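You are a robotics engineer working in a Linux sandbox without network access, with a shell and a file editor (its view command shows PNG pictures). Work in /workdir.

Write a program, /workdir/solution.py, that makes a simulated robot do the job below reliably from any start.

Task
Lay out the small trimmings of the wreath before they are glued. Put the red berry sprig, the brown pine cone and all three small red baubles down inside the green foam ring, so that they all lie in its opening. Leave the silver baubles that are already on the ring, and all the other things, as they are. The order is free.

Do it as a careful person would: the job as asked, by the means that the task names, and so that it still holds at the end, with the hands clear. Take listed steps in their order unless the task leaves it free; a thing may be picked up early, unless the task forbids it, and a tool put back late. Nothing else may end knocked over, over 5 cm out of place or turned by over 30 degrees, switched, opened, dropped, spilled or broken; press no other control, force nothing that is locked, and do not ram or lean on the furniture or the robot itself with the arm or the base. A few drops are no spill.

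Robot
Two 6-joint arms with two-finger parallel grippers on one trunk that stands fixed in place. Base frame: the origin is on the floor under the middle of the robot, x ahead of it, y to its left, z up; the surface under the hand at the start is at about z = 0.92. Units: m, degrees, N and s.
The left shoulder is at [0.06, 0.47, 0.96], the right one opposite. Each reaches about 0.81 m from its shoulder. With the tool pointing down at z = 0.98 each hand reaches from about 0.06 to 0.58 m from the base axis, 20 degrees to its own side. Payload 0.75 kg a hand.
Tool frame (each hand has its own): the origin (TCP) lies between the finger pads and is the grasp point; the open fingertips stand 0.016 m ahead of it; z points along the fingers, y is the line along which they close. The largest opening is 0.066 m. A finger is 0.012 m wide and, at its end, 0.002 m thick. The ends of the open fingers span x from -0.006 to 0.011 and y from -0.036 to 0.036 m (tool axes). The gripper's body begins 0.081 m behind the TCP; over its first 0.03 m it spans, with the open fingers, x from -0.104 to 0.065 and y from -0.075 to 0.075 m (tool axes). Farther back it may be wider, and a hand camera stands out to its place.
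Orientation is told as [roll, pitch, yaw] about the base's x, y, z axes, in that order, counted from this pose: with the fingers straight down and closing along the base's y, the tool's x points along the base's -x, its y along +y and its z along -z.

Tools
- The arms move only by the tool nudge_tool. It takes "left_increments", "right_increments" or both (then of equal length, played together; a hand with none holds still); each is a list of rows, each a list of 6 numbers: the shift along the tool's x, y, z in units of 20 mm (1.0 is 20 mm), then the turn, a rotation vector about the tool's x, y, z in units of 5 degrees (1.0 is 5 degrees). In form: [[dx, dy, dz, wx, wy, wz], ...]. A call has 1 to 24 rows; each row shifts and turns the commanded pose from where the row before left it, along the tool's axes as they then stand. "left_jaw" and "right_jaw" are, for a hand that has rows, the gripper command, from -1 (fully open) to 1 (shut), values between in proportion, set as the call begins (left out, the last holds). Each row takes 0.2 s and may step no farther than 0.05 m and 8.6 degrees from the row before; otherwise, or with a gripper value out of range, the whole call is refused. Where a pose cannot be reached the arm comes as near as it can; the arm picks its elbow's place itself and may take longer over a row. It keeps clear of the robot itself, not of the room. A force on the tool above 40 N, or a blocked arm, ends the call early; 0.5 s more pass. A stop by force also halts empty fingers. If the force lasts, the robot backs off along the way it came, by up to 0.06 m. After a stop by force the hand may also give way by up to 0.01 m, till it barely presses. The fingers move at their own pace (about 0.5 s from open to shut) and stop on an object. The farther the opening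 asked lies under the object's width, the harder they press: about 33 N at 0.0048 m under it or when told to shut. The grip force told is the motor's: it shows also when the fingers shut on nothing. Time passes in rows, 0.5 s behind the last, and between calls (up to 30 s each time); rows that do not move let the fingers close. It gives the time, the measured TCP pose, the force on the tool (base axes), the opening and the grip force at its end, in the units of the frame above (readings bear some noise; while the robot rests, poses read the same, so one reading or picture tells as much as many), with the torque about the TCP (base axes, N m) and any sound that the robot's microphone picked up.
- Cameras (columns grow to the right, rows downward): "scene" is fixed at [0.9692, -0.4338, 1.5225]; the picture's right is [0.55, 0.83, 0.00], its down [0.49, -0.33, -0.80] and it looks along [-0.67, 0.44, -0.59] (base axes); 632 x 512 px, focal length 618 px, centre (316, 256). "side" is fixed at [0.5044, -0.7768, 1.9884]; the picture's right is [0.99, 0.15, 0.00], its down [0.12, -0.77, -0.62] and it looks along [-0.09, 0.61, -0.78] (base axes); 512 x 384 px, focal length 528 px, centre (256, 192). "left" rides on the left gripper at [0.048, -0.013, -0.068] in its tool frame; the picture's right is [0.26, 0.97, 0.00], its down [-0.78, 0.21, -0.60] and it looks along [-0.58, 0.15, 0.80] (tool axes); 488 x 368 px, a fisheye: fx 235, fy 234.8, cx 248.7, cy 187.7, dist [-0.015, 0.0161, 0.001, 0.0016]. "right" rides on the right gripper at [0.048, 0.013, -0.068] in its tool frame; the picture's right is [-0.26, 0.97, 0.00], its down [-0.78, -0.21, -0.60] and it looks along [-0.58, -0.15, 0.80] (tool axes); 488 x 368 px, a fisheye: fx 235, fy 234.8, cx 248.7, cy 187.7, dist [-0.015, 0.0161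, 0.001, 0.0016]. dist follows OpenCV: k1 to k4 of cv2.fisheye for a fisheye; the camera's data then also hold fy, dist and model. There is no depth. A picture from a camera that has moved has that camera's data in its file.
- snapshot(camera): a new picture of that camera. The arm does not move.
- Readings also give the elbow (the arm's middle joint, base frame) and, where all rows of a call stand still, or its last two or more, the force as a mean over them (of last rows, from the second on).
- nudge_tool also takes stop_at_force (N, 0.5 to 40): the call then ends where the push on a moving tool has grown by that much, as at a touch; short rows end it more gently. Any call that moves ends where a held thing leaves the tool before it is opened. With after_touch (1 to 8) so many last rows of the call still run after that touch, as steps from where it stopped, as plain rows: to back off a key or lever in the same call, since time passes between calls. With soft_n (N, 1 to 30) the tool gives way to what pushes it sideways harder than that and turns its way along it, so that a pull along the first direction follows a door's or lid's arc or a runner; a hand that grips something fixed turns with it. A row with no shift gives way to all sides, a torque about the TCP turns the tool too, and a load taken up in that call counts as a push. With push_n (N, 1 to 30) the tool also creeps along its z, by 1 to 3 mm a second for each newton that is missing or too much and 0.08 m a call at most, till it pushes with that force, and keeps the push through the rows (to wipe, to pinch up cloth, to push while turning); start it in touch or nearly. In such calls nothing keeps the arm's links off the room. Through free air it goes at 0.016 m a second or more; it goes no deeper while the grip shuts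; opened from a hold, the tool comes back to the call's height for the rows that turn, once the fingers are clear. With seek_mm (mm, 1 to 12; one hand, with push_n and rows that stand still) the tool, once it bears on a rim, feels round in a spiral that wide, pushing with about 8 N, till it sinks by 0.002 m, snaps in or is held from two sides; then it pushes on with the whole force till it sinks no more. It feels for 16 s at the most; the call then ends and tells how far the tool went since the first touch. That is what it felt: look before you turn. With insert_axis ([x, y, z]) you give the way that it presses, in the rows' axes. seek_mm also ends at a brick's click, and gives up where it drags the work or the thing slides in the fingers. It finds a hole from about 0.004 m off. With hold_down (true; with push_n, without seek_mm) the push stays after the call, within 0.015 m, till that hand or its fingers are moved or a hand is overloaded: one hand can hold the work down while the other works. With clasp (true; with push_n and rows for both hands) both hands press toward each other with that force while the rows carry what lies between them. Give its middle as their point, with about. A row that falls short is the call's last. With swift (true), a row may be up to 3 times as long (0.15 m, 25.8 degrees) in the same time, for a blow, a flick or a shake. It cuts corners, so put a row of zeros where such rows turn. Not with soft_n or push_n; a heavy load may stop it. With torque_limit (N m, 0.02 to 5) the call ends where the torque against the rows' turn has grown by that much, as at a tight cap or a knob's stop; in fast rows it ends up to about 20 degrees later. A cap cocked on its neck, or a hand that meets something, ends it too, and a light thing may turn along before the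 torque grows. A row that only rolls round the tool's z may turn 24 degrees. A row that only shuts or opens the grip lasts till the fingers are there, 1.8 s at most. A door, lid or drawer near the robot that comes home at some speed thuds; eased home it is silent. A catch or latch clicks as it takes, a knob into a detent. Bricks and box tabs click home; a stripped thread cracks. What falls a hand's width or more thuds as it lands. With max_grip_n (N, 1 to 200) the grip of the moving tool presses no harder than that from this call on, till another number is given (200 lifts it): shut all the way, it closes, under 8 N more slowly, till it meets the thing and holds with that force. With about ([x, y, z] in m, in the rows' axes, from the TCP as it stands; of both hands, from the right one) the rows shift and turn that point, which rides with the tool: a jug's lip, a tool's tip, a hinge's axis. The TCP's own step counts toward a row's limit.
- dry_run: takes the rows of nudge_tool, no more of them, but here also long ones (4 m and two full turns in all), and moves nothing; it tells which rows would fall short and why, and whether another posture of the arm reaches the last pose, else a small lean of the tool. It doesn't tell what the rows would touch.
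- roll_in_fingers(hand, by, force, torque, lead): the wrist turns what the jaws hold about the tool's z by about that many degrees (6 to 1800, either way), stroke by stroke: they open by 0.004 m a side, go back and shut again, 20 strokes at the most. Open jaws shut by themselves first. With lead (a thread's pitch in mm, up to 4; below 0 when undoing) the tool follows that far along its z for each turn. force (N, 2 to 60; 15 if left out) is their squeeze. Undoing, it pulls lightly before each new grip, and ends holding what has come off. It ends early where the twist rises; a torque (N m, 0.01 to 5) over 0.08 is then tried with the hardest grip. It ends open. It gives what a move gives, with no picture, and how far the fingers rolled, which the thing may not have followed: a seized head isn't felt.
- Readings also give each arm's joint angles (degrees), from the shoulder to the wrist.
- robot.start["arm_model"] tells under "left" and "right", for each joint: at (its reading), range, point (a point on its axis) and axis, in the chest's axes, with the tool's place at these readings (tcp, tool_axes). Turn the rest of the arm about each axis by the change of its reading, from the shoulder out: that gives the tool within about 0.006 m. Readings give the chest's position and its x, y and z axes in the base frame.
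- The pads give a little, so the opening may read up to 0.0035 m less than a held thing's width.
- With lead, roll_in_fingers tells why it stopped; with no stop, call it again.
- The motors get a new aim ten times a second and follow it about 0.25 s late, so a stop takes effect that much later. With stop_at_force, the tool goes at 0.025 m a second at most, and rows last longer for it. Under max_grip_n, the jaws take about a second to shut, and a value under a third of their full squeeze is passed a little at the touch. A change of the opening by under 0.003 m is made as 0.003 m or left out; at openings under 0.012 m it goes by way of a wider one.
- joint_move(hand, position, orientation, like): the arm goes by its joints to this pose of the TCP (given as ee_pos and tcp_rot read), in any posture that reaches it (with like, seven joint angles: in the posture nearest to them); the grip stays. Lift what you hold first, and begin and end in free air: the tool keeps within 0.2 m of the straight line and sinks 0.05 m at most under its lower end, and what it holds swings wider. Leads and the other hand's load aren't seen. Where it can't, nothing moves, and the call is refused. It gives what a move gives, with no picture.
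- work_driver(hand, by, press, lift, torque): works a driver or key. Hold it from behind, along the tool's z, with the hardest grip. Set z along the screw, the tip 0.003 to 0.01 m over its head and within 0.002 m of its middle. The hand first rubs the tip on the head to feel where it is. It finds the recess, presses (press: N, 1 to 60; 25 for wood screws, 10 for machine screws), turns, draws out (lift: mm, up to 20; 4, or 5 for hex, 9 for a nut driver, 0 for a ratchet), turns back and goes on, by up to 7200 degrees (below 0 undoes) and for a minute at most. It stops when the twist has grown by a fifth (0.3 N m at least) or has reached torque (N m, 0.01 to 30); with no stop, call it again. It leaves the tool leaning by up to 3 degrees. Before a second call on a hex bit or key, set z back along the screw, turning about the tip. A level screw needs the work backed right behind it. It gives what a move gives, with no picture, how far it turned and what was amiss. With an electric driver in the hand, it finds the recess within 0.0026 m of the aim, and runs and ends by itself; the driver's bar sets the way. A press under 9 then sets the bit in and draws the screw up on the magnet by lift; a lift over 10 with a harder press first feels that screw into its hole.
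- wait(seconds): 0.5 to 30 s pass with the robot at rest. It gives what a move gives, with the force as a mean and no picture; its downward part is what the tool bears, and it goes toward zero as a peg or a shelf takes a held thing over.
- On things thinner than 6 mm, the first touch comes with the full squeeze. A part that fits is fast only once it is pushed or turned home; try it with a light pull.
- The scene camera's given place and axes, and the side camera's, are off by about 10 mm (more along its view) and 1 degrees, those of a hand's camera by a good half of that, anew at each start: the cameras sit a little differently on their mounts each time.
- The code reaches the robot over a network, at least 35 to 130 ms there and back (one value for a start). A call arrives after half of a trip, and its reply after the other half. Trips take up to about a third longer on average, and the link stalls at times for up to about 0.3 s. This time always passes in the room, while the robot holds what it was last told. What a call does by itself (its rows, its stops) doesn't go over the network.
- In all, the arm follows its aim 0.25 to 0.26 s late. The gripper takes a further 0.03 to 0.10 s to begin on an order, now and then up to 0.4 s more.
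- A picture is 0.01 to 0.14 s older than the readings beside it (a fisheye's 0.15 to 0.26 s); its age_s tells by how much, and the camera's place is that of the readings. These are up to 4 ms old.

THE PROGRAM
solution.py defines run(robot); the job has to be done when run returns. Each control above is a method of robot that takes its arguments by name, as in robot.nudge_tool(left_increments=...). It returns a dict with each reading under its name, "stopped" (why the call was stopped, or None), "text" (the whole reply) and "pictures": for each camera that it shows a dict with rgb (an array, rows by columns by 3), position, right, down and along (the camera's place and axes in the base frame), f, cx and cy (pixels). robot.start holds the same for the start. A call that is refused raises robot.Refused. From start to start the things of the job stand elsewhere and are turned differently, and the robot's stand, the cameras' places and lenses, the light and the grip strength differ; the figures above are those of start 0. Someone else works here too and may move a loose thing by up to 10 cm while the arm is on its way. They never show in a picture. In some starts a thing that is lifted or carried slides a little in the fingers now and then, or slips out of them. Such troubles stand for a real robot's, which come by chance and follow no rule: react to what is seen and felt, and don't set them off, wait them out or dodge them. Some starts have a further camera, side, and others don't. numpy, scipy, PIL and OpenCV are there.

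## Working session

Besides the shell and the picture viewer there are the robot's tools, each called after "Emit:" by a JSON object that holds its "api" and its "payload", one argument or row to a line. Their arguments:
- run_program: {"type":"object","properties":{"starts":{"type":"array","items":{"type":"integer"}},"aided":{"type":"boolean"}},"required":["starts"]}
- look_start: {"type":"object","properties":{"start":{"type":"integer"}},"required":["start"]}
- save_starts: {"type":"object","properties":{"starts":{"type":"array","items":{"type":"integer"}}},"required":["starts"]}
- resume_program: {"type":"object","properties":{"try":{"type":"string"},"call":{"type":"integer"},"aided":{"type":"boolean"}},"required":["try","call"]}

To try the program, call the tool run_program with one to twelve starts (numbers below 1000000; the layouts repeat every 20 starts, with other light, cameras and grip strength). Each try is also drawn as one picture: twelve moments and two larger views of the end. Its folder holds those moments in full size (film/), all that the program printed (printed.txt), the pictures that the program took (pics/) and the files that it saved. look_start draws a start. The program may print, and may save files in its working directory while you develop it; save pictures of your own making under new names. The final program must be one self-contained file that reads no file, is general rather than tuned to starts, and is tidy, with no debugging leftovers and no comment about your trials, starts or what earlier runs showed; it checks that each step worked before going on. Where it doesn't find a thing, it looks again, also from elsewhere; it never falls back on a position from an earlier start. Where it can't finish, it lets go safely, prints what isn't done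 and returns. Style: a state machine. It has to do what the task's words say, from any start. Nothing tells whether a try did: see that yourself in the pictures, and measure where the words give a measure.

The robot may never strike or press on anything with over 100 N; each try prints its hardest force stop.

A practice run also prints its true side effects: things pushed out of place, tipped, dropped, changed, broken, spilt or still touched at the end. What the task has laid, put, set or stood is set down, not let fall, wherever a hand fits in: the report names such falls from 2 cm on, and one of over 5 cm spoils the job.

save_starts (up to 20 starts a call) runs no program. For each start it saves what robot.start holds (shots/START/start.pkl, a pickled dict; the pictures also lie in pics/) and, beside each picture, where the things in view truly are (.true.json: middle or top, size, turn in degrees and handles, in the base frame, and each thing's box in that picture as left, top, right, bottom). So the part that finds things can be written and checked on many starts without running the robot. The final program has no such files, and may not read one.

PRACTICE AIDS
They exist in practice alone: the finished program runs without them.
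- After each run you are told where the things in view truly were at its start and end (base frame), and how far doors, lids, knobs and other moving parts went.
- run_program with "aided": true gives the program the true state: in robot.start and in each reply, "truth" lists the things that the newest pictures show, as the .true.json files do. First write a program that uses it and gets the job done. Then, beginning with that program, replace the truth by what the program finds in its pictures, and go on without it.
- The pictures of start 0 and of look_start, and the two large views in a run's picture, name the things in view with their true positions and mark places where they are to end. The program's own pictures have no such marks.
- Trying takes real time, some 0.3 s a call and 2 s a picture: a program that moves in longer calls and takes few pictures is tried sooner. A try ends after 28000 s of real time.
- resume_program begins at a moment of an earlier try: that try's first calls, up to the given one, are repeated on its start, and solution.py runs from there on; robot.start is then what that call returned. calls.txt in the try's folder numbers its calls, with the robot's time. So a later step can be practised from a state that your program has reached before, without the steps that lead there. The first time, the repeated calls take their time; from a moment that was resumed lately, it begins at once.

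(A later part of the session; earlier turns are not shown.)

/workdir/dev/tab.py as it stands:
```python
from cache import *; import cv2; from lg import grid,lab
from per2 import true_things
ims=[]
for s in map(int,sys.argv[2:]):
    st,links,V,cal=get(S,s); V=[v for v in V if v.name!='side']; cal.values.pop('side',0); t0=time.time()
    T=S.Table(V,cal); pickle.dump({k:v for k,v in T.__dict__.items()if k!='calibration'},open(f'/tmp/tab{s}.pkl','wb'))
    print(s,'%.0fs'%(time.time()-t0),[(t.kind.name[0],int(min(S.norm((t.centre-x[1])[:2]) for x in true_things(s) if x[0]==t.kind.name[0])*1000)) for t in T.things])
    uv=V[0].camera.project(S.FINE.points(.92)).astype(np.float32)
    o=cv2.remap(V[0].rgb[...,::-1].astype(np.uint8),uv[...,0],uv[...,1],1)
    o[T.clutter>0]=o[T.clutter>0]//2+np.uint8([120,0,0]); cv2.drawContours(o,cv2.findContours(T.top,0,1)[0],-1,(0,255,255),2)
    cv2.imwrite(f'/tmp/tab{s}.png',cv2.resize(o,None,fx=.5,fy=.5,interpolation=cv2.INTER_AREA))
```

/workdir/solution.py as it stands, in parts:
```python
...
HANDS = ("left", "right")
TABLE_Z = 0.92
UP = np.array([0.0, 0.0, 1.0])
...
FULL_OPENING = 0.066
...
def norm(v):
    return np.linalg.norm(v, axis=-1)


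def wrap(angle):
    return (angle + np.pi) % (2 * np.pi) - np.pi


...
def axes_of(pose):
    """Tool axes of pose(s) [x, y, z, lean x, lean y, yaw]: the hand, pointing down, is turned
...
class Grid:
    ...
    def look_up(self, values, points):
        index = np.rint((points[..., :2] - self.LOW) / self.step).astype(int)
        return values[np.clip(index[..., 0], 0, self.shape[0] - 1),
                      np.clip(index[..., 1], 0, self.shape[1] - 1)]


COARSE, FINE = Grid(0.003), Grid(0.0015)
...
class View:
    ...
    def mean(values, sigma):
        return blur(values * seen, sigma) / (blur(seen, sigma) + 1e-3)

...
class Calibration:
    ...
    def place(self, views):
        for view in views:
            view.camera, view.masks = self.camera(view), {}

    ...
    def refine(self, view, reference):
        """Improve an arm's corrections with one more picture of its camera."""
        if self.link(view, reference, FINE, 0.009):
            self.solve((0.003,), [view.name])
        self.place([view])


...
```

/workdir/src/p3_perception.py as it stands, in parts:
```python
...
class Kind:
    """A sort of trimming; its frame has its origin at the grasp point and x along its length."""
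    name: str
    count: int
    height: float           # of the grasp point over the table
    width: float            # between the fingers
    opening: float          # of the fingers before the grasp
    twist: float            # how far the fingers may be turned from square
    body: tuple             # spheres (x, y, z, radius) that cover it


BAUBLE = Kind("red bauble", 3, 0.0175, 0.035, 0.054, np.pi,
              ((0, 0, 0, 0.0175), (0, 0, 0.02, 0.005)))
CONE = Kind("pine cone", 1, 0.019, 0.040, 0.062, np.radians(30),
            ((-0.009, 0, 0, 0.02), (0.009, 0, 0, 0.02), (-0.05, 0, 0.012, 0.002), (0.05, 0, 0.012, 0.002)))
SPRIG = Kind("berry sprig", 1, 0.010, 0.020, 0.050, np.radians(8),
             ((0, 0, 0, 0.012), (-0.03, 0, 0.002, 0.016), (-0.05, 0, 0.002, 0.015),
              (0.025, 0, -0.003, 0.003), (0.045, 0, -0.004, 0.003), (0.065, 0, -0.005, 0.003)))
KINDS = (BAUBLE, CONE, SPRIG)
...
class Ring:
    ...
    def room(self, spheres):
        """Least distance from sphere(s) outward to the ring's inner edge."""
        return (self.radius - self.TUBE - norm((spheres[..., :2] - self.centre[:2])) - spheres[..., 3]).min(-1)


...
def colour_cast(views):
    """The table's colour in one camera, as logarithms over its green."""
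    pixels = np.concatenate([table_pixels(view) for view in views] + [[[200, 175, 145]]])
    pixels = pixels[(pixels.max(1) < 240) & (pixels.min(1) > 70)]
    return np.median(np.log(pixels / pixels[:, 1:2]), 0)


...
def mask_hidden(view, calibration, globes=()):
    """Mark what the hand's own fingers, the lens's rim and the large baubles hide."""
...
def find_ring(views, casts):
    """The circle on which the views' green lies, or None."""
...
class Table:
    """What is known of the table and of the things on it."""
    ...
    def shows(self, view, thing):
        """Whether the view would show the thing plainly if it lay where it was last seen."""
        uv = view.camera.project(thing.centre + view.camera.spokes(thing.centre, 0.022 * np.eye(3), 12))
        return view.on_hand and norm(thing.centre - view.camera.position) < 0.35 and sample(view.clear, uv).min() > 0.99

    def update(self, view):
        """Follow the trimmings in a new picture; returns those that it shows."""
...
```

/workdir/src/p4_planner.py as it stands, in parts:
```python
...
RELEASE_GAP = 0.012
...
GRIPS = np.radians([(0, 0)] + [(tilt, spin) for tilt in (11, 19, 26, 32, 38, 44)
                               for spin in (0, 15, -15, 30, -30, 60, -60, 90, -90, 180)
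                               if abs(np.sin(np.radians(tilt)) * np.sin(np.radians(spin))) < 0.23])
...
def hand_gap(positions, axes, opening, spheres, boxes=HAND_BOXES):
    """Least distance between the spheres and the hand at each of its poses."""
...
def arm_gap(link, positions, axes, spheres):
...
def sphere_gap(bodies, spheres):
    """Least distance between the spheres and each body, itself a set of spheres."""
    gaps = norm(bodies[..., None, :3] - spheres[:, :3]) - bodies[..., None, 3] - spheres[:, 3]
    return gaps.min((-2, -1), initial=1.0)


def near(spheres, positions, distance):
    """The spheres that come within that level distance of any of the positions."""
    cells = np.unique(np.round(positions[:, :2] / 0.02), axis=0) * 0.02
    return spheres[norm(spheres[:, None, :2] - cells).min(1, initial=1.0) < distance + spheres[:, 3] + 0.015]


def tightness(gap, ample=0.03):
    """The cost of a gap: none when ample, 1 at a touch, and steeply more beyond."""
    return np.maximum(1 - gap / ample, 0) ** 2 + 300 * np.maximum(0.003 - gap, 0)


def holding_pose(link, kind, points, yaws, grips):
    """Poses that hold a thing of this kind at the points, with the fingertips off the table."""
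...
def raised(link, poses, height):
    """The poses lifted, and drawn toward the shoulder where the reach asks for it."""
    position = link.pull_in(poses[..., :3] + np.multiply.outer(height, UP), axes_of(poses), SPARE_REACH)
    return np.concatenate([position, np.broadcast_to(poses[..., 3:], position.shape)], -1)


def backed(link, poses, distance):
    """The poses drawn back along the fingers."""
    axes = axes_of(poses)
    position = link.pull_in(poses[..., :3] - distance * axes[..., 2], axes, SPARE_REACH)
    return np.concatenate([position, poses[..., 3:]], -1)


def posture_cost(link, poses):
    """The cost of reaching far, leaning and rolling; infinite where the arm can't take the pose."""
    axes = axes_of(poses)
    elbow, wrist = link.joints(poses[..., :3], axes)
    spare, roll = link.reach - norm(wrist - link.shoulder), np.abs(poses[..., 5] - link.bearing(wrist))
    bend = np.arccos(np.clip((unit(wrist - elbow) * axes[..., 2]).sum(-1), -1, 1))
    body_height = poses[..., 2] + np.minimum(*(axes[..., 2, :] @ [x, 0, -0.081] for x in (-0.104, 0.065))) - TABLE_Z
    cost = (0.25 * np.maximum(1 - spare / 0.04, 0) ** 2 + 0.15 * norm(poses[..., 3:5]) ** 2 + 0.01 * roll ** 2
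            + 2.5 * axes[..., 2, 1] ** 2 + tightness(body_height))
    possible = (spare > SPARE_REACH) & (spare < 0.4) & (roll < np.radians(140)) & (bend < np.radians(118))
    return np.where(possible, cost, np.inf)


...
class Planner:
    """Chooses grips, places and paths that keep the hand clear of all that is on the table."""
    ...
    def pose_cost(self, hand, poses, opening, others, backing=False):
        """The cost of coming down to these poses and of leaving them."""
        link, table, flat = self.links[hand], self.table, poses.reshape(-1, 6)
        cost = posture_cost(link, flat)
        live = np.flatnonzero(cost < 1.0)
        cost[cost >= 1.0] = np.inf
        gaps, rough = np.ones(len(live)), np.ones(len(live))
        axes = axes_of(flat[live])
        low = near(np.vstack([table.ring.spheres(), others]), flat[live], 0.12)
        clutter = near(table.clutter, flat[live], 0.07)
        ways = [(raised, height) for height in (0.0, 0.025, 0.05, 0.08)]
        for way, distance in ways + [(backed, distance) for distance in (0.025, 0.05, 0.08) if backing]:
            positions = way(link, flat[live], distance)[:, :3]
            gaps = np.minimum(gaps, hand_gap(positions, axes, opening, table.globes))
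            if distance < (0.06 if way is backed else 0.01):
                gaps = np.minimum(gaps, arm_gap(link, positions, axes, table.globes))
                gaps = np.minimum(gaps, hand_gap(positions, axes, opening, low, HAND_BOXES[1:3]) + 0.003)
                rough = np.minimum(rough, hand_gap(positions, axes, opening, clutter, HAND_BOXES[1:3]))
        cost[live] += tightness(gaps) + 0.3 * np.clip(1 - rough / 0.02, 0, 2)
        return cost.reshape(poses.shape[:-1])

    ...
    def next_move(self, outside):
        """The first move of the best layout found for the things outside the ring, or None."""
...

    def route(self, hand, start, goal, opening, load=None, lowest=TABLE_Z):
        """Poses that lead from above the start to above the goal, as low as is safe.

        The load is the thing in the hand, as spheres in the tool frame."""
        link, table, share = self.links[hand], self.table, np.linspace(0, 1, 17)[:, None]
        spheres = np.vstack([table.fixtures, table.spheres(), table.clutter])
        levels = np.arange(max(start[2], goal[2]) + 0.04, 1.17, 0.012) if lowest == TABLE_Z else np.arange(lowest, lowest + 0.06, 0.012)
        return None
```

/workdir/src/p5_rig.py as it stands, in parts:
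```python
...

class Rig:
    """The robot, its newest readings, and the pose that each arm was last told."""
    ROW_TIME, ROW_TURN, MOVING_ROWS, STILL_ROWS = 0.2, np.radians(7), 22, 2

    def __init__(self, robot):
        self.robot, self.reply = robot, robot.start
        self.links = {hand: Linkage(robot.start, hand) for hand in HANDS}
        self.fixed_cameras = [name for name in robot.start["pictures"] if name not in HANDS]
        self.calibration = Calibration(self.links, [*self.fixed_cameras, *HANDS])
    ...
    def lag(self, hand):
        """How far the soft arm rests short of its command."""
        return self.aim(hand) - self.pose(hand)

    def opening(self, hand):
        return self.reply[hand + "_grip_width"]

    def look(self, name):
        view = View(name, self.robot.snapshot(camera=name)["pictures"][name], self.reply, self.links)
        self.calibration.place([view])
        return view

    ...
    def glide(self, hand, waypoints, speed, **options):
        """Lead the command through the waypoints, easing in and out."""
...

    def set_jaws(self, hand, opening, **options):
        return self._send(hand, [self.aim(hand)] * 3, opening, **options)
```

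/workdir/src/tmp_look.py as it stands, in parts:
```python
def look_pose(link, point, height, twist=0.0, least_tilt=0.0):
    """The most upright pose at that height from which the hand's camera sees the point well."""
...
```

```bash
cd /workdir && python3 - <<'EOF'
p='src/p4_planner.py'; s=open(p).read()
a=s.index('    def route(self')
s=s[:a]+'''    def follow(self, move, turned):
        """Fit the pick pose to where the thing lies now; returns whether it is still about as good."""
        thing, others = move.thing, self.table.spheres(without=[move.thing])
        pick = holding_pose(self.links[move.hand], thing.kind, thing.centre, move.pick[5] + turned, GRIPS[move.grip])
        cost = self.pose_cost(move.hand, pick, thing.kind.opening, others, backing=True)
        move.pick = pick
        return cost < move.cost + 0.25

    def route(self, hand, start, goal, margin, load=np.zeros((0, 4)), least_lift=0.0):
        """Poses that lead from the start to above the goal, as low as the margin allows.

        The load is the thing in the hand, as spheres in the tool frame."""
        link, table = self.links[hand], self.table
        share, lifts = np.linspace(0, 1, 17)[:, None], np.arange(least_lift, 0.2, 0.012)
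        aside = np.r_[np.cross(UP, goal[:3] - start[:3]), 0, 0, 0]
        best_cost, best_path = np.inf, None
        for bow in (0.0, 0.15, -0.15, 0.3, -0.3):
            line = start + share * (goal - start) + bow * 4 * share * (1 - share) * aside
            poses = np.array([raised(link, line, lift) for lift in lifts]).reshape(-1, 6)
            positions, axes = poses[:, :3], axes_of(poses)
            spheres = near(np.vstack([table.fixtures, table.spheres(), table.clutter]), poses, 0.14)
            bodies = np.concatenate([positions[:, None] + load[:, :3] @ np.swapaxes(axes, 1, 2),
                                     np.broadcast_to(load[:, 3:], (len(poses), len(load), 1))], -1)
            gaps = np.min([hand_gap(positions, axes, FULL_OPENING, spheres), sphere_gap(bodies, spheres),
                           arm_gap(link, positions, axes, table.globes)], 0).reshape(len(lifts), -1)
            gaps = np.minimum.accumulate(gaps[::-1])[::-1]
            needed = lifts[(gaps >= np.minimum(margin, gaps[-1])).argmax(0)]
            apart = norm(line[:, None, :2] - line[:, :2])
            needed = (needed - 0.8 * np.maximum(apart - apart[0, 1], 0)).max(1)
            path = raised(link, line, needed)
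            off_table = 1 - FINE.look_up(table.top, path).mean() if len(load) else 0
            cost = needed.mean() + 0.05 * abs(bow) + 0.1 * off_table + 5 * max(margin - gaps[-1].min(), 0)
            if cost < best_cost:
                best_cost, best_path = cost, path
        return best_path
'''
s=s.replace('''    return np.maximum(1 - gap / ample, 0) ** 2 + 300 * np.maximum(0.003 - gap, 0)
''','''    return np.maximum(1 - gap / ample, 0) ** 2 + 1.5 * np.maximum(1 - 2.2 * gap / ample, 0) ** 2
''').replace('''"""The cost of a gap: none when ample, 1 at a touch, and steeply more beyond."""''','''"""The cost of a gap: none when ample, and rising steeply toward a touch."""''')
s=s.replace('''        live = np.flatnonzero(cost < 1.0)
        cost[cost >= 1.0] = np.inf
        gaps,''','''        live = np.flatnonzero(cost < 1.0)
        cost[cost >= 1.0] = np.inf
        if not len(live):
            return cost.reshape(poses.shape[:-1])
        gaps,''')
s=s.replace('''def posture_cost(''',open('src/tmp_look.py').read().lstrip('\n')+'''

def posture_cost(''')
s=s.replace("bend < np.radians(118)","bend < np.radians(105)")
open(p,'w').write(s)
p='src/p5_rig.py'; s=open(p).read()
s=s.replace('''    def set_jaws(''','''    def settle(self, hand, pose, tolerance, tries, **options):
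        """Creep to a pose, leading the command by what the arm lags."""
        for _ in range(tries):
            if norm((pose - self.pose(hand))[:3]) < tolerance:
                break
            if not self.glide(hand, pose + self.lag(hand), CREEP, **options):
                return False
        return True

    def set_jaws(''')
s=s.replace('''class Rig:''','''TRAVEL, CARRY, CREEP = 0.15, 0.09, 0.04     # top speeds, m/s


class Rig:''')
open(p,'w').write(s)
EOF
rm src/tmp_look.py
cat > src/p6_job.py <<'EOF'


# ---------------------------------------------------------------------------- the job

class State(Enum):
    SURVEY = auto()
    CHOOSE = auto()
    APPROACH = auto()
    GRASP = auto()
    CARRY = auto()
    SET_DOWN = auto()
    RECOVER = auto()
    CHECK = auto()
    FINISH = auto()


class Job:
    """The state machine: each state is a method that returns the next state."""
    MOST_SURVEYS, MOST_MOVES = 12, 40
    GRIP_FORCE, TOUCH_FORCE = 12, 10
    SAG = np.array([0, 0, 0.015, 0, 0, 0])
    # Where each hand looks: offset from the ring (y to its own side), height, twist, least tilt.
    LOOKS = (((-0.06, 0.28), 1.14, 0.0, 0), ((0.0, 0.25), 1.13, -1.1, 0),
             ((0.12, 0.26), 1.13, 0.6, 24), ((0.0, 0.04), 1.17, 0.0, 0))

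    def __init__(self, robot):
        self.rig = Rig(robot)
        self.table = self.planner = self.move = self.reference = None
        self.calibrated = self.fresh = False
        self.surveys = self.moves = 0
        self.random = np.random.default_rng(0)

    def run(self):
        state = State.SURVEY
        while state is not State.FINISH:
            self.rig.robot.tag = state.name
            print('%.0f' % self.rig.reply['time_s'], state.name)
            state = getattr(self, state.name.lower())()
        self.finish()

    # ---- helpers

    def note(self, what, pose=None):
        rig, hand = self.rig, self.move.hand
        e = (rig.pose(hand) - pose) if pose is not None else np.zeros(6)
        print('     ', what, 'err', np.round(e[:3] * 1000, 1), np.degrees(e[3:]).round(0), 'lag', np.round(rig.lag(hand)[:3] * 1000), 'F', rig.reply[hand + '_ft_force'],
              'w', rig.opening(hand), rig.reply[hand + '_finger_force'], rig.reply['stopped'] or '')

    def travel(self, hand, goal):
        """Take the empty hand to a pose, over all that is known to be in the way."""
        path = [goal] if self.planner is None else [*self.planner.route(hand, self.rig.pose(hand), goal, 0.045), goal]
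        return self.rig.glide(hand, path, TRAVEL)

    def park(self, hand):
        pose = np.array([0.22, 0.40 * self.rig.links[hand].side, 1.17, 0, 0, 0])
        if norm((self.rig.pose(hand) - pose)[:3]) > 0.05:
            self.travel(hand, pose)

    def park_others(self, hand=None):
        for other in HANDS:
            if other != hand:
                self.park(other)

    def look_closely(self, hand):
        """Take a picture with the hand's camera; returns the trimmings that it shows."""
        view = self.rig.look(hand)
        mask_hidden(view, self.rig.calibration, self.table.globes)
        self.rig.calibration.refine(view, self.reference)
        return self.table.update(view)

    def outside(self):
        return [thing for thing in self.table.things if self.table.ring.room(thing.spheres()[:-2 if thing.kind is CONE else None]) < -0.006]

    def all_found(self):
        return len(self.table.things) == sum(kind.count for kind in KINDS)

    def holding(self):
        kind = self.move.thing.kind
        return kind.least_width < self.rig.opening(self.move.hand) < kind.opening - 0.003

    # ---- states

    def survey(self):
        """Look at the table from all sides, calibrate once, and map what is on it."""
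        if self.surveys == self.MOST_SURVEYS:
            return State.FINISH
        rig, spread = self.rig, 0.04 * bool(self.surveys)
        self.surveys += 1
        self.park_others()
        views = [rig.look(name) for name in rig.fixed_cameras]
        ring = find_ring(views, {view.name: colour_cast([view]) for view in views})
        middle = np.r_[(0.5, 0.0) if ring is None else ring.centre[:2], TABLE_Z]
        for hand in HANDS:
            link = rig.links[hand]
            self.park_others(hand)
            for (x, y), height, twist, tilt in self.LOOKS:
                point = middle + [x, y * link.side, 0] + self.random.uniform(-spread, spread, 3) * [1, 1, 0]
                self.travel(hand, look_pose(link, point, height, twist * link.side, tilt))
                views.append(rig.look(hand))
        self.calibrated = self.calibrated or rig.calibration.survey(views)
        table = Table(views, rig.calibration) if self.calibrated else None
        if table is None or table.ring is None:
            return State.SURVEY
        self.table, self.planner, self.fresh = table, Planner(rig.links, table), True
        self.reference = views[0]
        print('   ', [(t.kind.name[0], t.centre[:2].round(3).tolist(), round(np.degrees(t.yaw))) for t in table.things], table.ring.centre.round(3), len(table.globes))
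        return State.CHOOSE

    def choose(self):
        """Pick the next move."""
        outside = self.outside()
        if not self.all_found() and not (self.fresh and outside):
            return State.SURVEY
        if not outside:
            return State.CHECK
        if self.moves == self.MOST_MOVES:
            return State.FINISH
        self.moves += 1
        self.move = m = self.planner.next_move(outside)
        if m: print('   ', m.hand, m.thing.kind.name, m.thing.centre[:2].round(3), '->', m.point[:2].round(3), 'grip', np.degrees(GRIPS[m.grip]), 'cost %.2f' % m.cost)
        return State.SURVEY if self.move is None else State.APPROACH

    def approach(self):
        """Come near the thing in two steps, and find it again at each."""
        rig, move, thing = self.rig, self.move, self.move.thing
        hand, link = move.hand, self.rig.links[move.hand]
        self.park_others(hand)
        self.fresh = False
        for distance in (0.11, 0.05):
            pose = backed(link, move.pick, distance)
            arrived = self.travel(hand, pose) if distance > 0.1 else rig.glide(hand, pose, CARRY)
            self.note('hover', pose)
            centre, yaw = thing.centre, thing.yaw
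            if not arrived or thing not in self.look_closely(hand):
                print('    not seen')
                return State.RECOVER
            turned = wrap(thing.yaw - yaw) if thing.kind is SPRIG else wrap(2 * (thing.yaw - yaw)) / 2
            print('      seen', np.round((thing.centre - centre)[:2] * 1000, 1), round(np.degrees(turned)))
            if thing.kind is BAUBLE:
                turned = 0.0
            if norm(thing.centre - centre) > 0.02 or abs(turned) > 0.4 or not self.planner.follow(move, turned):
                rig.glide(hand, backed(link, pose, 0.11 - distance) + self.SAG, CARRY)
                return State.CHOOSE
        return State.GRASP

    def grasp(self):
        """Lower the open fingers round the thing and shut them."""
        rig, move = self.rig, self.move
        hand, link, kind = move.hand, self.rig.links[move.hand], self.move.thing.kind
        rig.set_jaws(hand, kind.opening)
        for distance, tolerance, tries in ((0.035, 0.003, 2), (0.012, 0.002, 1), (0.0, 0.002, 3)):
            ok = rig.settle(hand, backed(link, move.pick, distance), tolerance, tries, stop_at_force=self.TOUCH_FORCE)
            self.note('down', backed(link, move.pick, distance))
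            if not ok:
                return State.RECOVER
        rig.set_jaws(hand, 0.0, max_grip_n=self.GRIP_FORCE)
        self.note('shut', move.pick)
        return State.CARRY if self.holding() else State.RECOVER

    def carry(self):
        """Lift the thing and take it to above its place."""
        rig, move, thing = self.rig, self.move, self.move.thing
        hand, link = move.hand, self.rig.links[move.hand]
        start = rig.pose(hand)
        spheres = thing.spheres()
        load = np.c_[(spheres[:, :3] - start[:3]) @ axes_of(start), spheres[:, 3]]
        move.place[2] = start[2]
        self.table.things.remove(thing)
        path = self.planner.route(hand, start, move.place, 0.025, load, 0.04)
        print('      path z', np.round((path[::2, 2] - start[2]) * 1000))
        lift = raised(link, start, np.linspace(0.2, 1, 5) * (path[0, 2] - start[2])) + self.SAG
        for waypoints in (lift, path[1:] + self.SAG):
            ok = rig.glide(hand, waypoints, CARRY)
            self.note('carry', waypoints[-1] - self.SAG)
            rig.look(hand)
            if not ok or not self.holding():
                return State.RECOVER
        return State.SET_DOWN

    def set_down(self):
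        """Lower the thing till it stands, let go, and see that it stays."""
        rig, move, thing = self.rig, self.move, self.move.thing
        hand, link = move.hand, self.rig.links[move.hand]
        heights = np.linspace(rig.pose(hand)[2] - move.place[2], 0.035, 5)[1:]
        ok = rig.glide(hand, raised(link, move.place, heights), CARRY)
        self.note('above', raised(link, move.place, 0.035))
        for height, tolerance, tries in ((0.012, 0.003, 2), (0.0, 0.0015, 3)):
            ok = ok and self.holding() and rig.settle(hand, raised(link, move.place, height), tolerance, tries, stop_at_force=self.TOUCH_FORCE)
            self.note('down', raised(link, move.place, height))
        if not self.holding():
            return State.RECOVER
        rig.set_jaws(hand, rig.opening(hand) + RELEASE_GAP + 0.002)
        self.note('open', move.place)
        pose = rig.pose(hand)
        rig.glide(hand, raised(link, pose, np.linspace(0.02, 0.08, 4)) + self.SAG, CARRY)
        thing.centre, thing.yaw, thing.blur = move.point, move.yaw, 1.0
        thing.relays += norm(move.point - self.table.ring.centre) > self.table.ring.radius
        self.table.things.append(thing)
        rig.set_jaws(hand, FULL_OPENING)
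        self.travel(hand, backed(link, move.place, 0.14))
        seen = self.look_closely(hand)
        print('      placed', thing in seen, np.round((thing.centre - move.point)[:2] * 1000), round(np.degrees(wrap(thing.yaw - move.yaw))), len(self.table.things))
        return State.CHOOSE

    def recover(self):
        """Open the hand, draw it up and look again."""
        rig, hand = self.rig, self.move.hand
        link = rig.links[hand]
        rig.set_jaws(hand, self.move.thing.kind.opening)
        rig.glide(hand, raised(link, rig.pose(hand), np.linspace(0.02, 0.08, 4)) + self.SAG, CARRY)
        rig.set_jaws(hand, FULL_OPENING)
        return State.SURVEY

    def check(self):
        """See in new pictures that all the trimmings lie in the ring."""
        if self.fresh:
            return State.FINISH
        return State.SURVEY

    def finish(self):
        self.park_others()
        inside = [] if self.table is None else [thing for thing in self.table.things if thing not in self.outside()]
        for kind in KINDS:
            missing = kind.count - sum(thing.kind is kind for thing in inside)
            if missing:
                print(f"Not done: {missing} x {kind.name} not seen inside the ring.")
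        if len(inside) == sum(kind.count for kind in KINDS):
            print("Done: all five trimmings lie inside the ring.")


def run(robot):
    Job(robot).run()
EOF
python3 - <<'EOF'
p='/workdir/src/p3_perception.py'; s=open(p).read()
s=s.replace('''    width: float            # between the fingers
''','''    width: float            # between the fingers
    least_width: float      # under which the fingers are empty
''').replace("0.0175, 0.035, 0.054","0.0175, 0.035, 0.022, 0.054").replace("0.019, 0.040, 0.062","0.019, 0.040, 0.018, 0.062").replace("0.010, 0.020, 0.050","0.010, 0.020, 0.0012, 0.050")
open(p,'w').write(s)
EOF
cat > build.sh <<'EOF'
#!/bin/bash
# usage: build.sh [dev]
cd /workdir
if [ "$1" = dev ]; then cat src/p[1-6]_*.py dev/logtail.py > solution.py; else cat src/p[1-6]_*.py > solution.py; fi
python3 -c "import solution" && wc -l solution.py
EOF
chmod +x build.sh; ./build.sh dev
```

```text
1467 solution.py
```

Emit:
{"api": "run_program", "payload": {
  "starts": [3],
  "aided": true
}}

```text
start 3: the program ran to its end; ended at 552 s after 227 calls; force stops 0; side effects: none; picture: runs/007_start3/film.png
truly, at the start (base frame, m): berry pick middle [0.385, 0.243, 0.932], turned 152.0 degrees; foam wreath ring middle [0.447, -0.042, 0.936], turned 90.0 degrees; wired pine cone middle [0.393, -0.304, 0.942], turned -10.0 degrees; small matt bauble middle [0.32, -0.26, 0.941], turned 90.0 degrees; small matt bauble middle [0.35, 0.16, 0.941], turned 90.0 degrees; small matt bauble middle [0.606, -0.333, 0.941], turned 118.0 degrees; large matt bauble middle [0.358, -0.121, 0.982], turned -6.0 degrees; hooked medium shiny bauble middle [0.594, -0.166, 0.958], turned -168.0 degrees; large matt bauble middle [0.391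, -0.501, 0.978], turned 90.0 degrees; large matt bauble middle [0.546, 0.077, 0.995], turned 51.0 degrees; hot glue stick middle [0.529, 0.224, 0.923], turned -92.0 degrees; medium matt bauble middle [0.5, -0.502, 0.97], turned 74.0 degrees; hot glue stick middle [0.542, 0.182, 0.923], turned -85.0 degrees
truly, at the end (base frame, m): berry pick middle [0.416, 0.051, 0.932], turned -159.0 degrees; foam wreath ring middle [0.447, -0.042, 0.936], turned 90.0 degrees; wired pine cone middle [0.496, -0.02, 0.942], turned 30.0 degrees; small matt bauble middle [0.489, -0.121, 0.941], turned 105.0 degrees; small matt bauble middle [0.402, -0.005, 0.941], turned 60.0 degrees; small matt bauble middle [0.526, -0.084, 0.941], turned 118.0 degrees; large matt bauble middle [0.391, -0.501, 0.978], turned 90.0 degrees; large shiny bauble middle [0.391, -0.61, 0.978], turned -155.0 degrees; medium matt bauble middle [0.5, -0.502, 0.97], turned 74.0 degrees; large matt bauble middle [0.358, -0.121, 0.982], turned -6.0 degrees; divided bauble box middle [0.445, -0.61, 0.945], turned 90.0 degrees; medium shiny gold bauble middle [0.5, -0.61, 0.97], turned -172.0 degrees; large glitter bauble middle [0.391, -0.718, 0.978], turned -41.0 degrees; hot glue stick middle [0.529, 0.224, 0.923], turned -92.0 degrees
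truly, parts that move: bauble hook turns from -118 (shut) to 118 (open) degrees: 118 at the start, 118 to 118 on the way, 118 at the end; bauble hook turns from -118 (shut) to 118 (open) degrees: 118 at the start, 118 to 118 on the way, 118 at the end; bauble hook turns from -118 (shut) to 118 (open) degrees: 118 at the start, 82.1 to 118 on the way, 118 at the end; bauble hook turns from -118 (shut) to 118 (open) degrees: 118 at the start, 118 to 118 on the way, 118 at the end
 -0.] lag [-1.  1. -2.] F [-20.0, -19.7, -9.4] w 0.0398 9.7 
431 SET_DOWN
      above err [  1.8   1.5 -22.7] [-2. -1.  0.] lag [-2. -1. 23.] F [25.3, 25.7, 4.6] w 0.0398 10.1 
      down err [1.8 1.5 0.3] [-2. -1.  0.] lag [-2. -1. 23.] F [25.3, 25.7, 4.6] w 0.0398 10.1 
      down err [-0.8 -0.1  2.5] [ 0.  0. -0.] lag [-0.  0. 17.] F [8.6, 7.9, 0.1] w 0.0398 10.0 
      open err [-0.6  0.1  5.5] [0. 0. 0.] lag [-0. -0. 14.] F [-7.0, -5.1, -6.8] w 0.0537 0.1 
      placed True [-2. -4.] 4 5
445 CHOOSE
    right red bauble [ 0.321 -0.261] -> [ 0.486 -0.12 ] grip [0. 0.] cost 0.15
445 APPROACH
      hover err [ 2.9  1.1 -6.3] [-1.  0.  0.] lag [-3. -1.  6.] F [13.0, 8.1, 2.7] w 0.0658 0.1 
      seen [0. 0.] 0
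      hover err [2.3 0.8 4.1] [1. 1. 0.] lag [-2. -1. -4.] F [0.4, 2.0, 6.4] w 0.0658 0.0 
      seen [-3.   1.1] 0
453 GRASP
      down err [-0.4 -0.3  2.3] [ 0. -0. -0.] lag [-2.  0. -4.] F [-1.4, 0.6, 5.9] w 0.0537 0.1 
      down err [-0.5  0.5  0.7] [0. 0. 0.] lag [-1. -0. -5.] F [0.7, 0.3, 6.6] w 0.0537 0.1 
      down err [ 0.1  0.8 -1.3] [-0. -0.  0.] lag [-1. -1. -4.] F [0.7, 1.7, 6.8] w 0.0537 0.1 
      shut err [-0.2  0.3 -3.2] [-0.  0.  0.] lag [-1. -1. -2.] F [-1.6, -0.5, 4.3] w 0.0315 10.2 
465 CARRY
      path z [40. 40. 52. 64. 64. 64. 64. 64. 64.]
      carry err [-1.7 -0.6  6.7] [-1. -0.  0.] lag [2. 1. 8.] F [-1.0, 1.6, -8.1] w 0.0311 10.0 
      carry err [ 1.4 -1.1 17.8] [0. 1. 0.] lag [-1.  1. -3.] F [-20.9, -17.1, -8.5] w 0.0309 9.8 
473 SET_DOWN
      above err [  1.5   1.1 -16.5] [-1. -1.  0.] lag [-2. -1. 17.] F [25.6, 19.5, 5.9] w 0.0309 10.1 
      down err [-0.7 -1.1 -2.7] [-0. -0. -0.] lag [0. 0. 0.] F [12.3, 9.1, 5.9] w 0.0309 9.9 stopped in row 4 (right hand): the force on the tool changed by as much as was asked; the commanded pose now lies on the row's line, as far along as the tool got
      down err [-0.7 -1.1  9.3] [-0. -0. -0.] lag [0. 0. 0.] F [12.3, 9.1, 5.9] w 0.0309 9.9 stopped in row 4 (right hand): the force on the tool changed by as much as was asked; the commanded pose now lies on the row's line, as far along as the tool got
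      open err [-0.6 -1.2  9.2] [-0. -0. -0.] lag [-0.  0.  0.] F [1.9, 2.5, 1.3] w 0.0451 0.0 
      placed True [-1. -3.] -45 4
486 CHOOSE
486 SURVEY
    [('r', [0.485, -0.123], 0), ('r', [0.523, -0.088], 0), ('r', [0.399, -0.008], 0), ('p', [0.482, -0.03], 32), ('b', [0.416, 0.048], -168)] [ 0.444 -0.045  0.936] 6
530 CHOOSE
530 CHECK
Done: all five trimmings lie inside the ring.
```

```bash
cd /workdir && wc -l src/*.py | cat; head -c 11000 runs/007_start3/printed.txt | sed 's/  */ /g; s/the commanded pose now.*//' | head -120
```

```text
  201 src/p1_geometry.py
  252 src/p2_calibration.py
  356 src/p3_perception.py
  328 src/p4_planner.py
   83 src/p5_rig.py
  232 src/p6_job.py
 1452 total
0 SURVEY
 [('r', [0.6, -0.334], 0), ('r', [0.349, 0.155], 0), ('r', [0.318, -0.261], 0), ('p', [0.379, -0.303], -7), ('b', [0.386, 0.236], 150)] [ 0.444 -0.044 0.936] 6
45 CHOOSE
 left berry sprig [0.386 0.236] -> [ 0.414 -0.036] grip [26. 0.] cost 0.07
45 APPROACH
 hover err [ 0.1 -1.5 3. ] [1. 0. 0.] lag [-0. 1. -3.] F [-1.9, 0.7, 5.5] w 0.066 0.1 
 seen [-5.5 2.8] 2
 hover err [ 1.8 -1.2 3.9] [ 0. -0. -0.] lag [-2. 1. -4.] F [0.0, -1.4, 7.1] w 0.066 0.0 
 seen [ 1.1 -0.4] -1
86 GRASP
 down err [-0.2 0.6 2.9] [0. 0. 0.] lag [-2. 1. -5.] F [0.4, -2.2, 7.3] w 0.05 0.1 
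 down err [-0.9 -0.4 -1. ] [-0. -0. -0.] lag [-1. 1. -4.] F [1.4, 0.0, 7.9] w 0.05 0.0 
 down err [ 0.1 1.8 -0.6] [-0. 0. -0.] lag [-1. -1. -4.] F [-2.7, 1.4, 4.6] w 0.05 0.1 
 shut err [ 0.2 1.9 -1.2] [-0. 0. -0.] lag [-1. -1. -3.] F [-2.0, 0.8, 5.2] w 0.0007 0.4 
99 RECOVER
106 SURVEY
 [('r', [0.6, -0.334], 0), ('r', [0.349, 0.156], 0), ('r', [0.318, -0.261], 0), ('p', [0.378, -0.303], -5), ('b', [0.394, 0.246], 141)] [ 0.444 -0.045 0.936] 6
151 CHOOSE
 right red bauble [ 0.6 -0.334] -> [ 0.522 -0.084] grip [19. 0.] cost 0.04
151 APPROACH
 hover err [-3. 0.5 1.1] [-1. 1. 0.] lag [ 3. -1. -1.] F [-11.4, -3.1, -3.0] w 0.066 0.1 
 seen [1.5 0.7] 0
 hover err [-0.4 0.3 5.7] [ 0. 1. -0.] lag [ 0. -0. -6.] F [2.3, 0.0, 6.8] w 0.066 0.0 
 seen [0.4 0.2] 0
180 GRASP
 down err [-0.3 0.2 -1.4] [-0. 0. -0.] lag [ 0. -1. -3.] F [-7.2, -1.3, 3.1] w 0.0541 0.2 
 down err [0.6 0.3 2.4] [-0. 0. 0.] lag [-0. -1. -6.] F [1.2, -0.3, 6.4] w 0.0541 0.1 
 down err [-1.3 0.3 0.4] [ 0. -0. 0.] lag [ 1. -1. -6.] F [2.8, -1.4, 5.8] w 0.0541 0.0 
 shut err [-1. 0.5 -1.6] [ 0. -0. 0.] lag [ 1. -1. -4.] F [2.7, -0.1, 8.4] w 0.0337 9.3 
191 CARRY
 path z [40. 40. 52. 64. 64. 64. 64. 64. 52.]
 carry err [-0.7 0.6 -0. ] [-2. -0. -0.] lag [ 1. -1. 15.] F [-5.1, -1.6, -7.4] w 0.0337 9.8 
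 carry err [ 0.4 -0.3 18.2] [ 0. 0. -0.] lag [-0. 0. -3.] F [-22.3, -20.8, -9.2] w 0.0337 9.6 
200 SET_DOWN
 above err [ -0.7 0.1 -20.6] [-2. -1. 0.] lag [ 1. -0. 21.] F [26.7, 21.6, 4.1] w 0.0337 9.7 
 down err [-0.7 0.1 2.4] [-2. -1. 0.] lag [ 1. -0. 21.] F [26.7, 21.6, 4.1] w 0.0337 9.7 
 down err [-0.1 0.3 1.9] [ 0. 0. -0.] lag [0. 0. 0.] F [-13.3, -10.9, -6.2] w 0.0337 10.0 stopped in row 3 (right hand): the force on the tool changed by as much as was asked; 
 open err [-0.1 0.2 2.2] [ 0. 0. -0.] lag [ 0. 0. -0.] F [-10.0, -7.5, -4.5] w 0.0478 0.0 
 placed True [ 2. -2.] -15 5
214 CHOOSE
 left berry sprig [0.394 0.246] -> [0.426 0.036] grip [ 19. 180.] cost 0.07
214 APPROACH
 hover err [ 2.2 1.9 -3.2] [-0. 0. 1.] lag [-2. -2. 3.] F [-22.8, 15.1, -10.7] w 0.0658 0.0 
 seen [-0.3 -0. ] 0
 hover err [ 1.6 0.5 -16.5] [-2. 2. 0.] lag [-2. -0. 16.] F [20.5, -14.2, 3.3] w 0.0658 0.0 
 seen [0.2 0. ] 0
228 GRASP
 down err [ 1.3 -2. 1.6] [ 0. 0. -0.] lag [-2. 2. 14.] F [20.8, -14.4, 3.0] w 0.05 0.0 
 down err [-1.9 0.3 -0. ] [ 0. -0. -0.] lag [-0. 2. 15.] F [17.9, -13.1, 1.1] w 0.05 0.0 
 down err [-0.9 1.2 2.6] [-0. -0. 0.] lag [0. 0. 0.] F [-9.1, 6.0, -2.7] w 0.05 0.0 stopped in row 5 (left hand): the force on the tool changed by as much as was asked; 
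240 RECOVER
246 SURVEY
 [('r', [0.523, -0.088], 0), ('r', [0.318, -0.261], 0), ('r', [0.348, 0.155], 0), ('p', [0.378, -0.303], -8), ('b', [0.394, 0.246], 141)] [ 0.444 -0.045 0.936] 8
289 CHOOSE
 left berry sprig [0.394 0.246] -> [0.414 0.036] grip [19. 0.] cost 0.08
289 APPROACH
 hover err [-1.3 3.1 6. ] [ 1. -1. 0.] lag [ 1. -3. -6.] F [1.5, 0.1, 7.0] w 0.066 0.1 
 seen [-1.5 1.5] 1
 hover err [0.5 1.3 7.6] [ 1. -1. -0.] lag [-1. -1. -8.] F [1.1, -0.3, 6.8] w 0.066 0.1 
 seen [ 0.6 -0.3] -2
321 GRASP
 down err [ 0.9 -0. 2.1] [ 0. -0. 0.] lag [-1. -1. -7.] F [0.7, -0.3, 6.0] w 0.05 0.1 
 down err [ 0.2 -0.9 0.3] [ 0. 0. -0.] lag [-1. -0. -7.] F [2.7, -1.2, 7.1] w 0.05 0.1 
 down err [-0.4 -0.2 0.5] [-0. 0. -0.] lag [-1. -0. -8.] F [1.7, -0.9, 7.1] w 0.05 0.0 
 shut err [-0.8 0.1 -2.3] [-0. 0. -0.] lag [-1. -0. -5.] F [2.0, -1.0, 5.1] w 0.024 9.5 
334 CARRY
 path z [ 40. 52. 52. 64. 69. 91. 112. 112. 112.]
 carry err [-0.7 1.2 4.5] [-1. 0. -0.] lag [ 1. -1. 11.] F [0.4, -0.5, -8.8] w 0.0238 10.0 
 carry err [-1.1 3.6 19.2] [ 0. -0. -0.] lag [ 0. -3. -4.] F [-15.2, 23.6, -12.1] w 0.0238 10.0 
341 SET_DOWN
 above err [ 1.8 1. -17.7] [-1. 2. -0.] lag [-2. -1. 18.] F [10.9, -15.8, -0.7] w 0.0238 9.2 
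 down err [1.2 1.8 3.7] [-1. 2. -0.] lag [0. 0. 0.] F [-9.8, 13.9, -5.3] w 0.0238 10.0 stopped in row 2 (left hand): the force on the tool changed by as much as was asked; 
 down err [ 1.2 1.8 15.7] [-1. 2. -0.] lag [0. 0. 0.] F [-9.8, 13.9, -5.3] w 0.0238 10.0 stopped in row 2 (left hand): the force on the tool changed by as much as was asked; 
 open err [ 1.3 1.8 15.9] [-1. 2. -0.] lag [-0. -0. -0.] F [-3.4, 5.2, -1.6] w 0.0377 0.1 
 placed True [-1. 9.] 4 5
354 CHOOSE
 left red bauble [0.348 0.154] -> [ 0.402 -0.012] grip [19. 0.] cost 0.03
354 APPROACH
 hover err [ 1. -1.8 -2. ] [-0. 0. 0.] lag [-1. 2. 2.] F [9.7, -12.6, 5.1] w 0.0658 0.1 
 seen [0.8 2.1] 0
 hover err [-0.8 0.1 10.3] [ 1. -1. -0.] lag [ 1. -0. -10.] F [-0.7, -2.3, 7.1] w 0.0658 0.1 
 seen [ 1.3 -1.2] 0
362 GRASP
 down err [ 0.2 -0.1 1.5] [-0. 0. 0.] lag [ 0. -0. -10.] F [-3.3, 2.0, 4.6] w 0.0537 0.0 
 down err [ 1.4 -1.3 2.2] [-0. 0. 0.] lag [ -1. 1. -12.] F [0.9, -1.4, 6.9] w 0.0537 0.0 
 down err [ 1.1 -0.7 -0.5] [ 0. -0. -0.] lag [ -2. 2. -11.] F [2.1, -1.0, 7.0] w 0.0537 0.1 
 shut err [ 1.2 -0.7 -1.5] [ 0. -0. 0.] lag [ -2. 2. -10.] F [3.7, -2.2, 8.2] w 0.0333 9.8 
374 CARRY
 path z [43. 52. 64. 64. 64. 55. 52. 52. 40.]
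 carry err [-0.9 0.2 6.6] [-1. 1. 0.] lag [ 1. -0. 8.] F [-1.2, -1.0, -10.3] w 0.0333 9.4 
 carry err [ 1.1 1.6 22.8] [ 1. -0. 0.] lag [-1. -2. -8.] F [-18.5, 22.6, -9.2] w 0.0332 9.8 
380 SET_DOWN
 above err [ 2.8 -0.4 11.5] [ 1. -0. -0.] lag [ -3. 0. -11.] F [4.5, -4.7, 6.6] w 0.0332 9.9 
 down err [-0.4 -0.2 -2.4] [-0. -0. 0.] lag [-2. 1. -9.] F [6.5, -7.0, 5.6] w 0.0332 10.1 
 down err [-0.9 0.3 3.1] [-0. 0. -0.] lag [0. 0. 0.] F [-14.1, 18.0, -4.9] w 0.0332 9.8 stopped in row 3 (left hand): the force on the tool changed by as much as was asked; 
 open err [-1.7 0.3 3.2] [-1. 0. 0.] lag [ 1. -0. -0.] F [4.8, -5.6, 2.0] w 0.0473 0.0 
 placed True [-2. 3.] 75 5
397 CHOOSE
 right pine cone [ 0.378 -0.303] -> [ 0.486 -0.024] grip [ 19. -15.] cost 0.14
397 APPROACH
 hover err [-0.8 -0.2 3.6] [ 0. 1. -0.] lag [ 1. 0. -4.] F [-0.5, -1.3, 5.4] w 0.0656 0.0 
 seen [-0.4 2.1] 2
 hover err [-0.7 0.3 1.9] [ 0. 1. -0.] lag [ 1. -0. -2.] F [-2.7, 0.4, 6.1] w 0.0656 0.1 
 seen [ 3. -0.2] -4
410 GRASP
 down err [-0.2 -1.6 -1. ] [-0. -0. -0.] lag [ 1. 1. -0.] F [-7.3, -6.0, 1.3] w 0.0617 0.0 
 down err [3. 4.1 3.4] [0. 0. 0.] lag [-2. -3. -4.] F [-0.4, 0.8, 7.1] w 0.0617 0.0 
 down err [ 0.7 -0.3 0.2] [0. 0. 0.] lag [-3. -3. -4.] F [-0.1, 2.2, 7.3] w 0.0617 0.0 
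 shut err [ 0.6 -0.6 -0.7] [-0. 0. 0.] lag [-2. -3. -3.] F [-6.6, -3.4, 2.1] w 0.0398 9.7 
421 CARRY
 path z [40. 52. 52. 64. 64. 64. 64. 64. 64.]
 carry err [-0.8 -0.6 2.8] [-1. -0. -0.] lag [ 1. 1. 12.] F [1.2, 1.8, -9.9] w 0.0398 10.0 
 carry err [ 1.1 -1.5 16.9] [ 0. 0. -0.] lag [-1. 1. -2.] F [-20.0, -19.7, -9.4] w 0.0398 9.7 
431 SET_DOWN
 above err [ 1.8 1.5 -22.7] [-2. -1. 0.] lag [-2. -1. 23.] F [25.3, 25.7, 4.6] w 0.0398 10.1 
 down err [1.8 1.5 0.3] [-2. -1. 0.] lag [-2. -1. 23.] F [25.3, 25.7, 4.6] w 0.0398 10.1 
 down err [-0.8 -0.1 2.5] [ 0. 0. -0.] lag [-0. 0. 17.] F [8.6, 7.9, 0.1] w 0.0398 10.0 
 open err [-0.6 0.1 5.5] [0. 0. 0.] lag [-0. -0. 14.] F [-7.0, -5.1, -6.8] w 0.0537 0.1 
 placed True [-2. -4.] 4 5
445 CHOOSE
```

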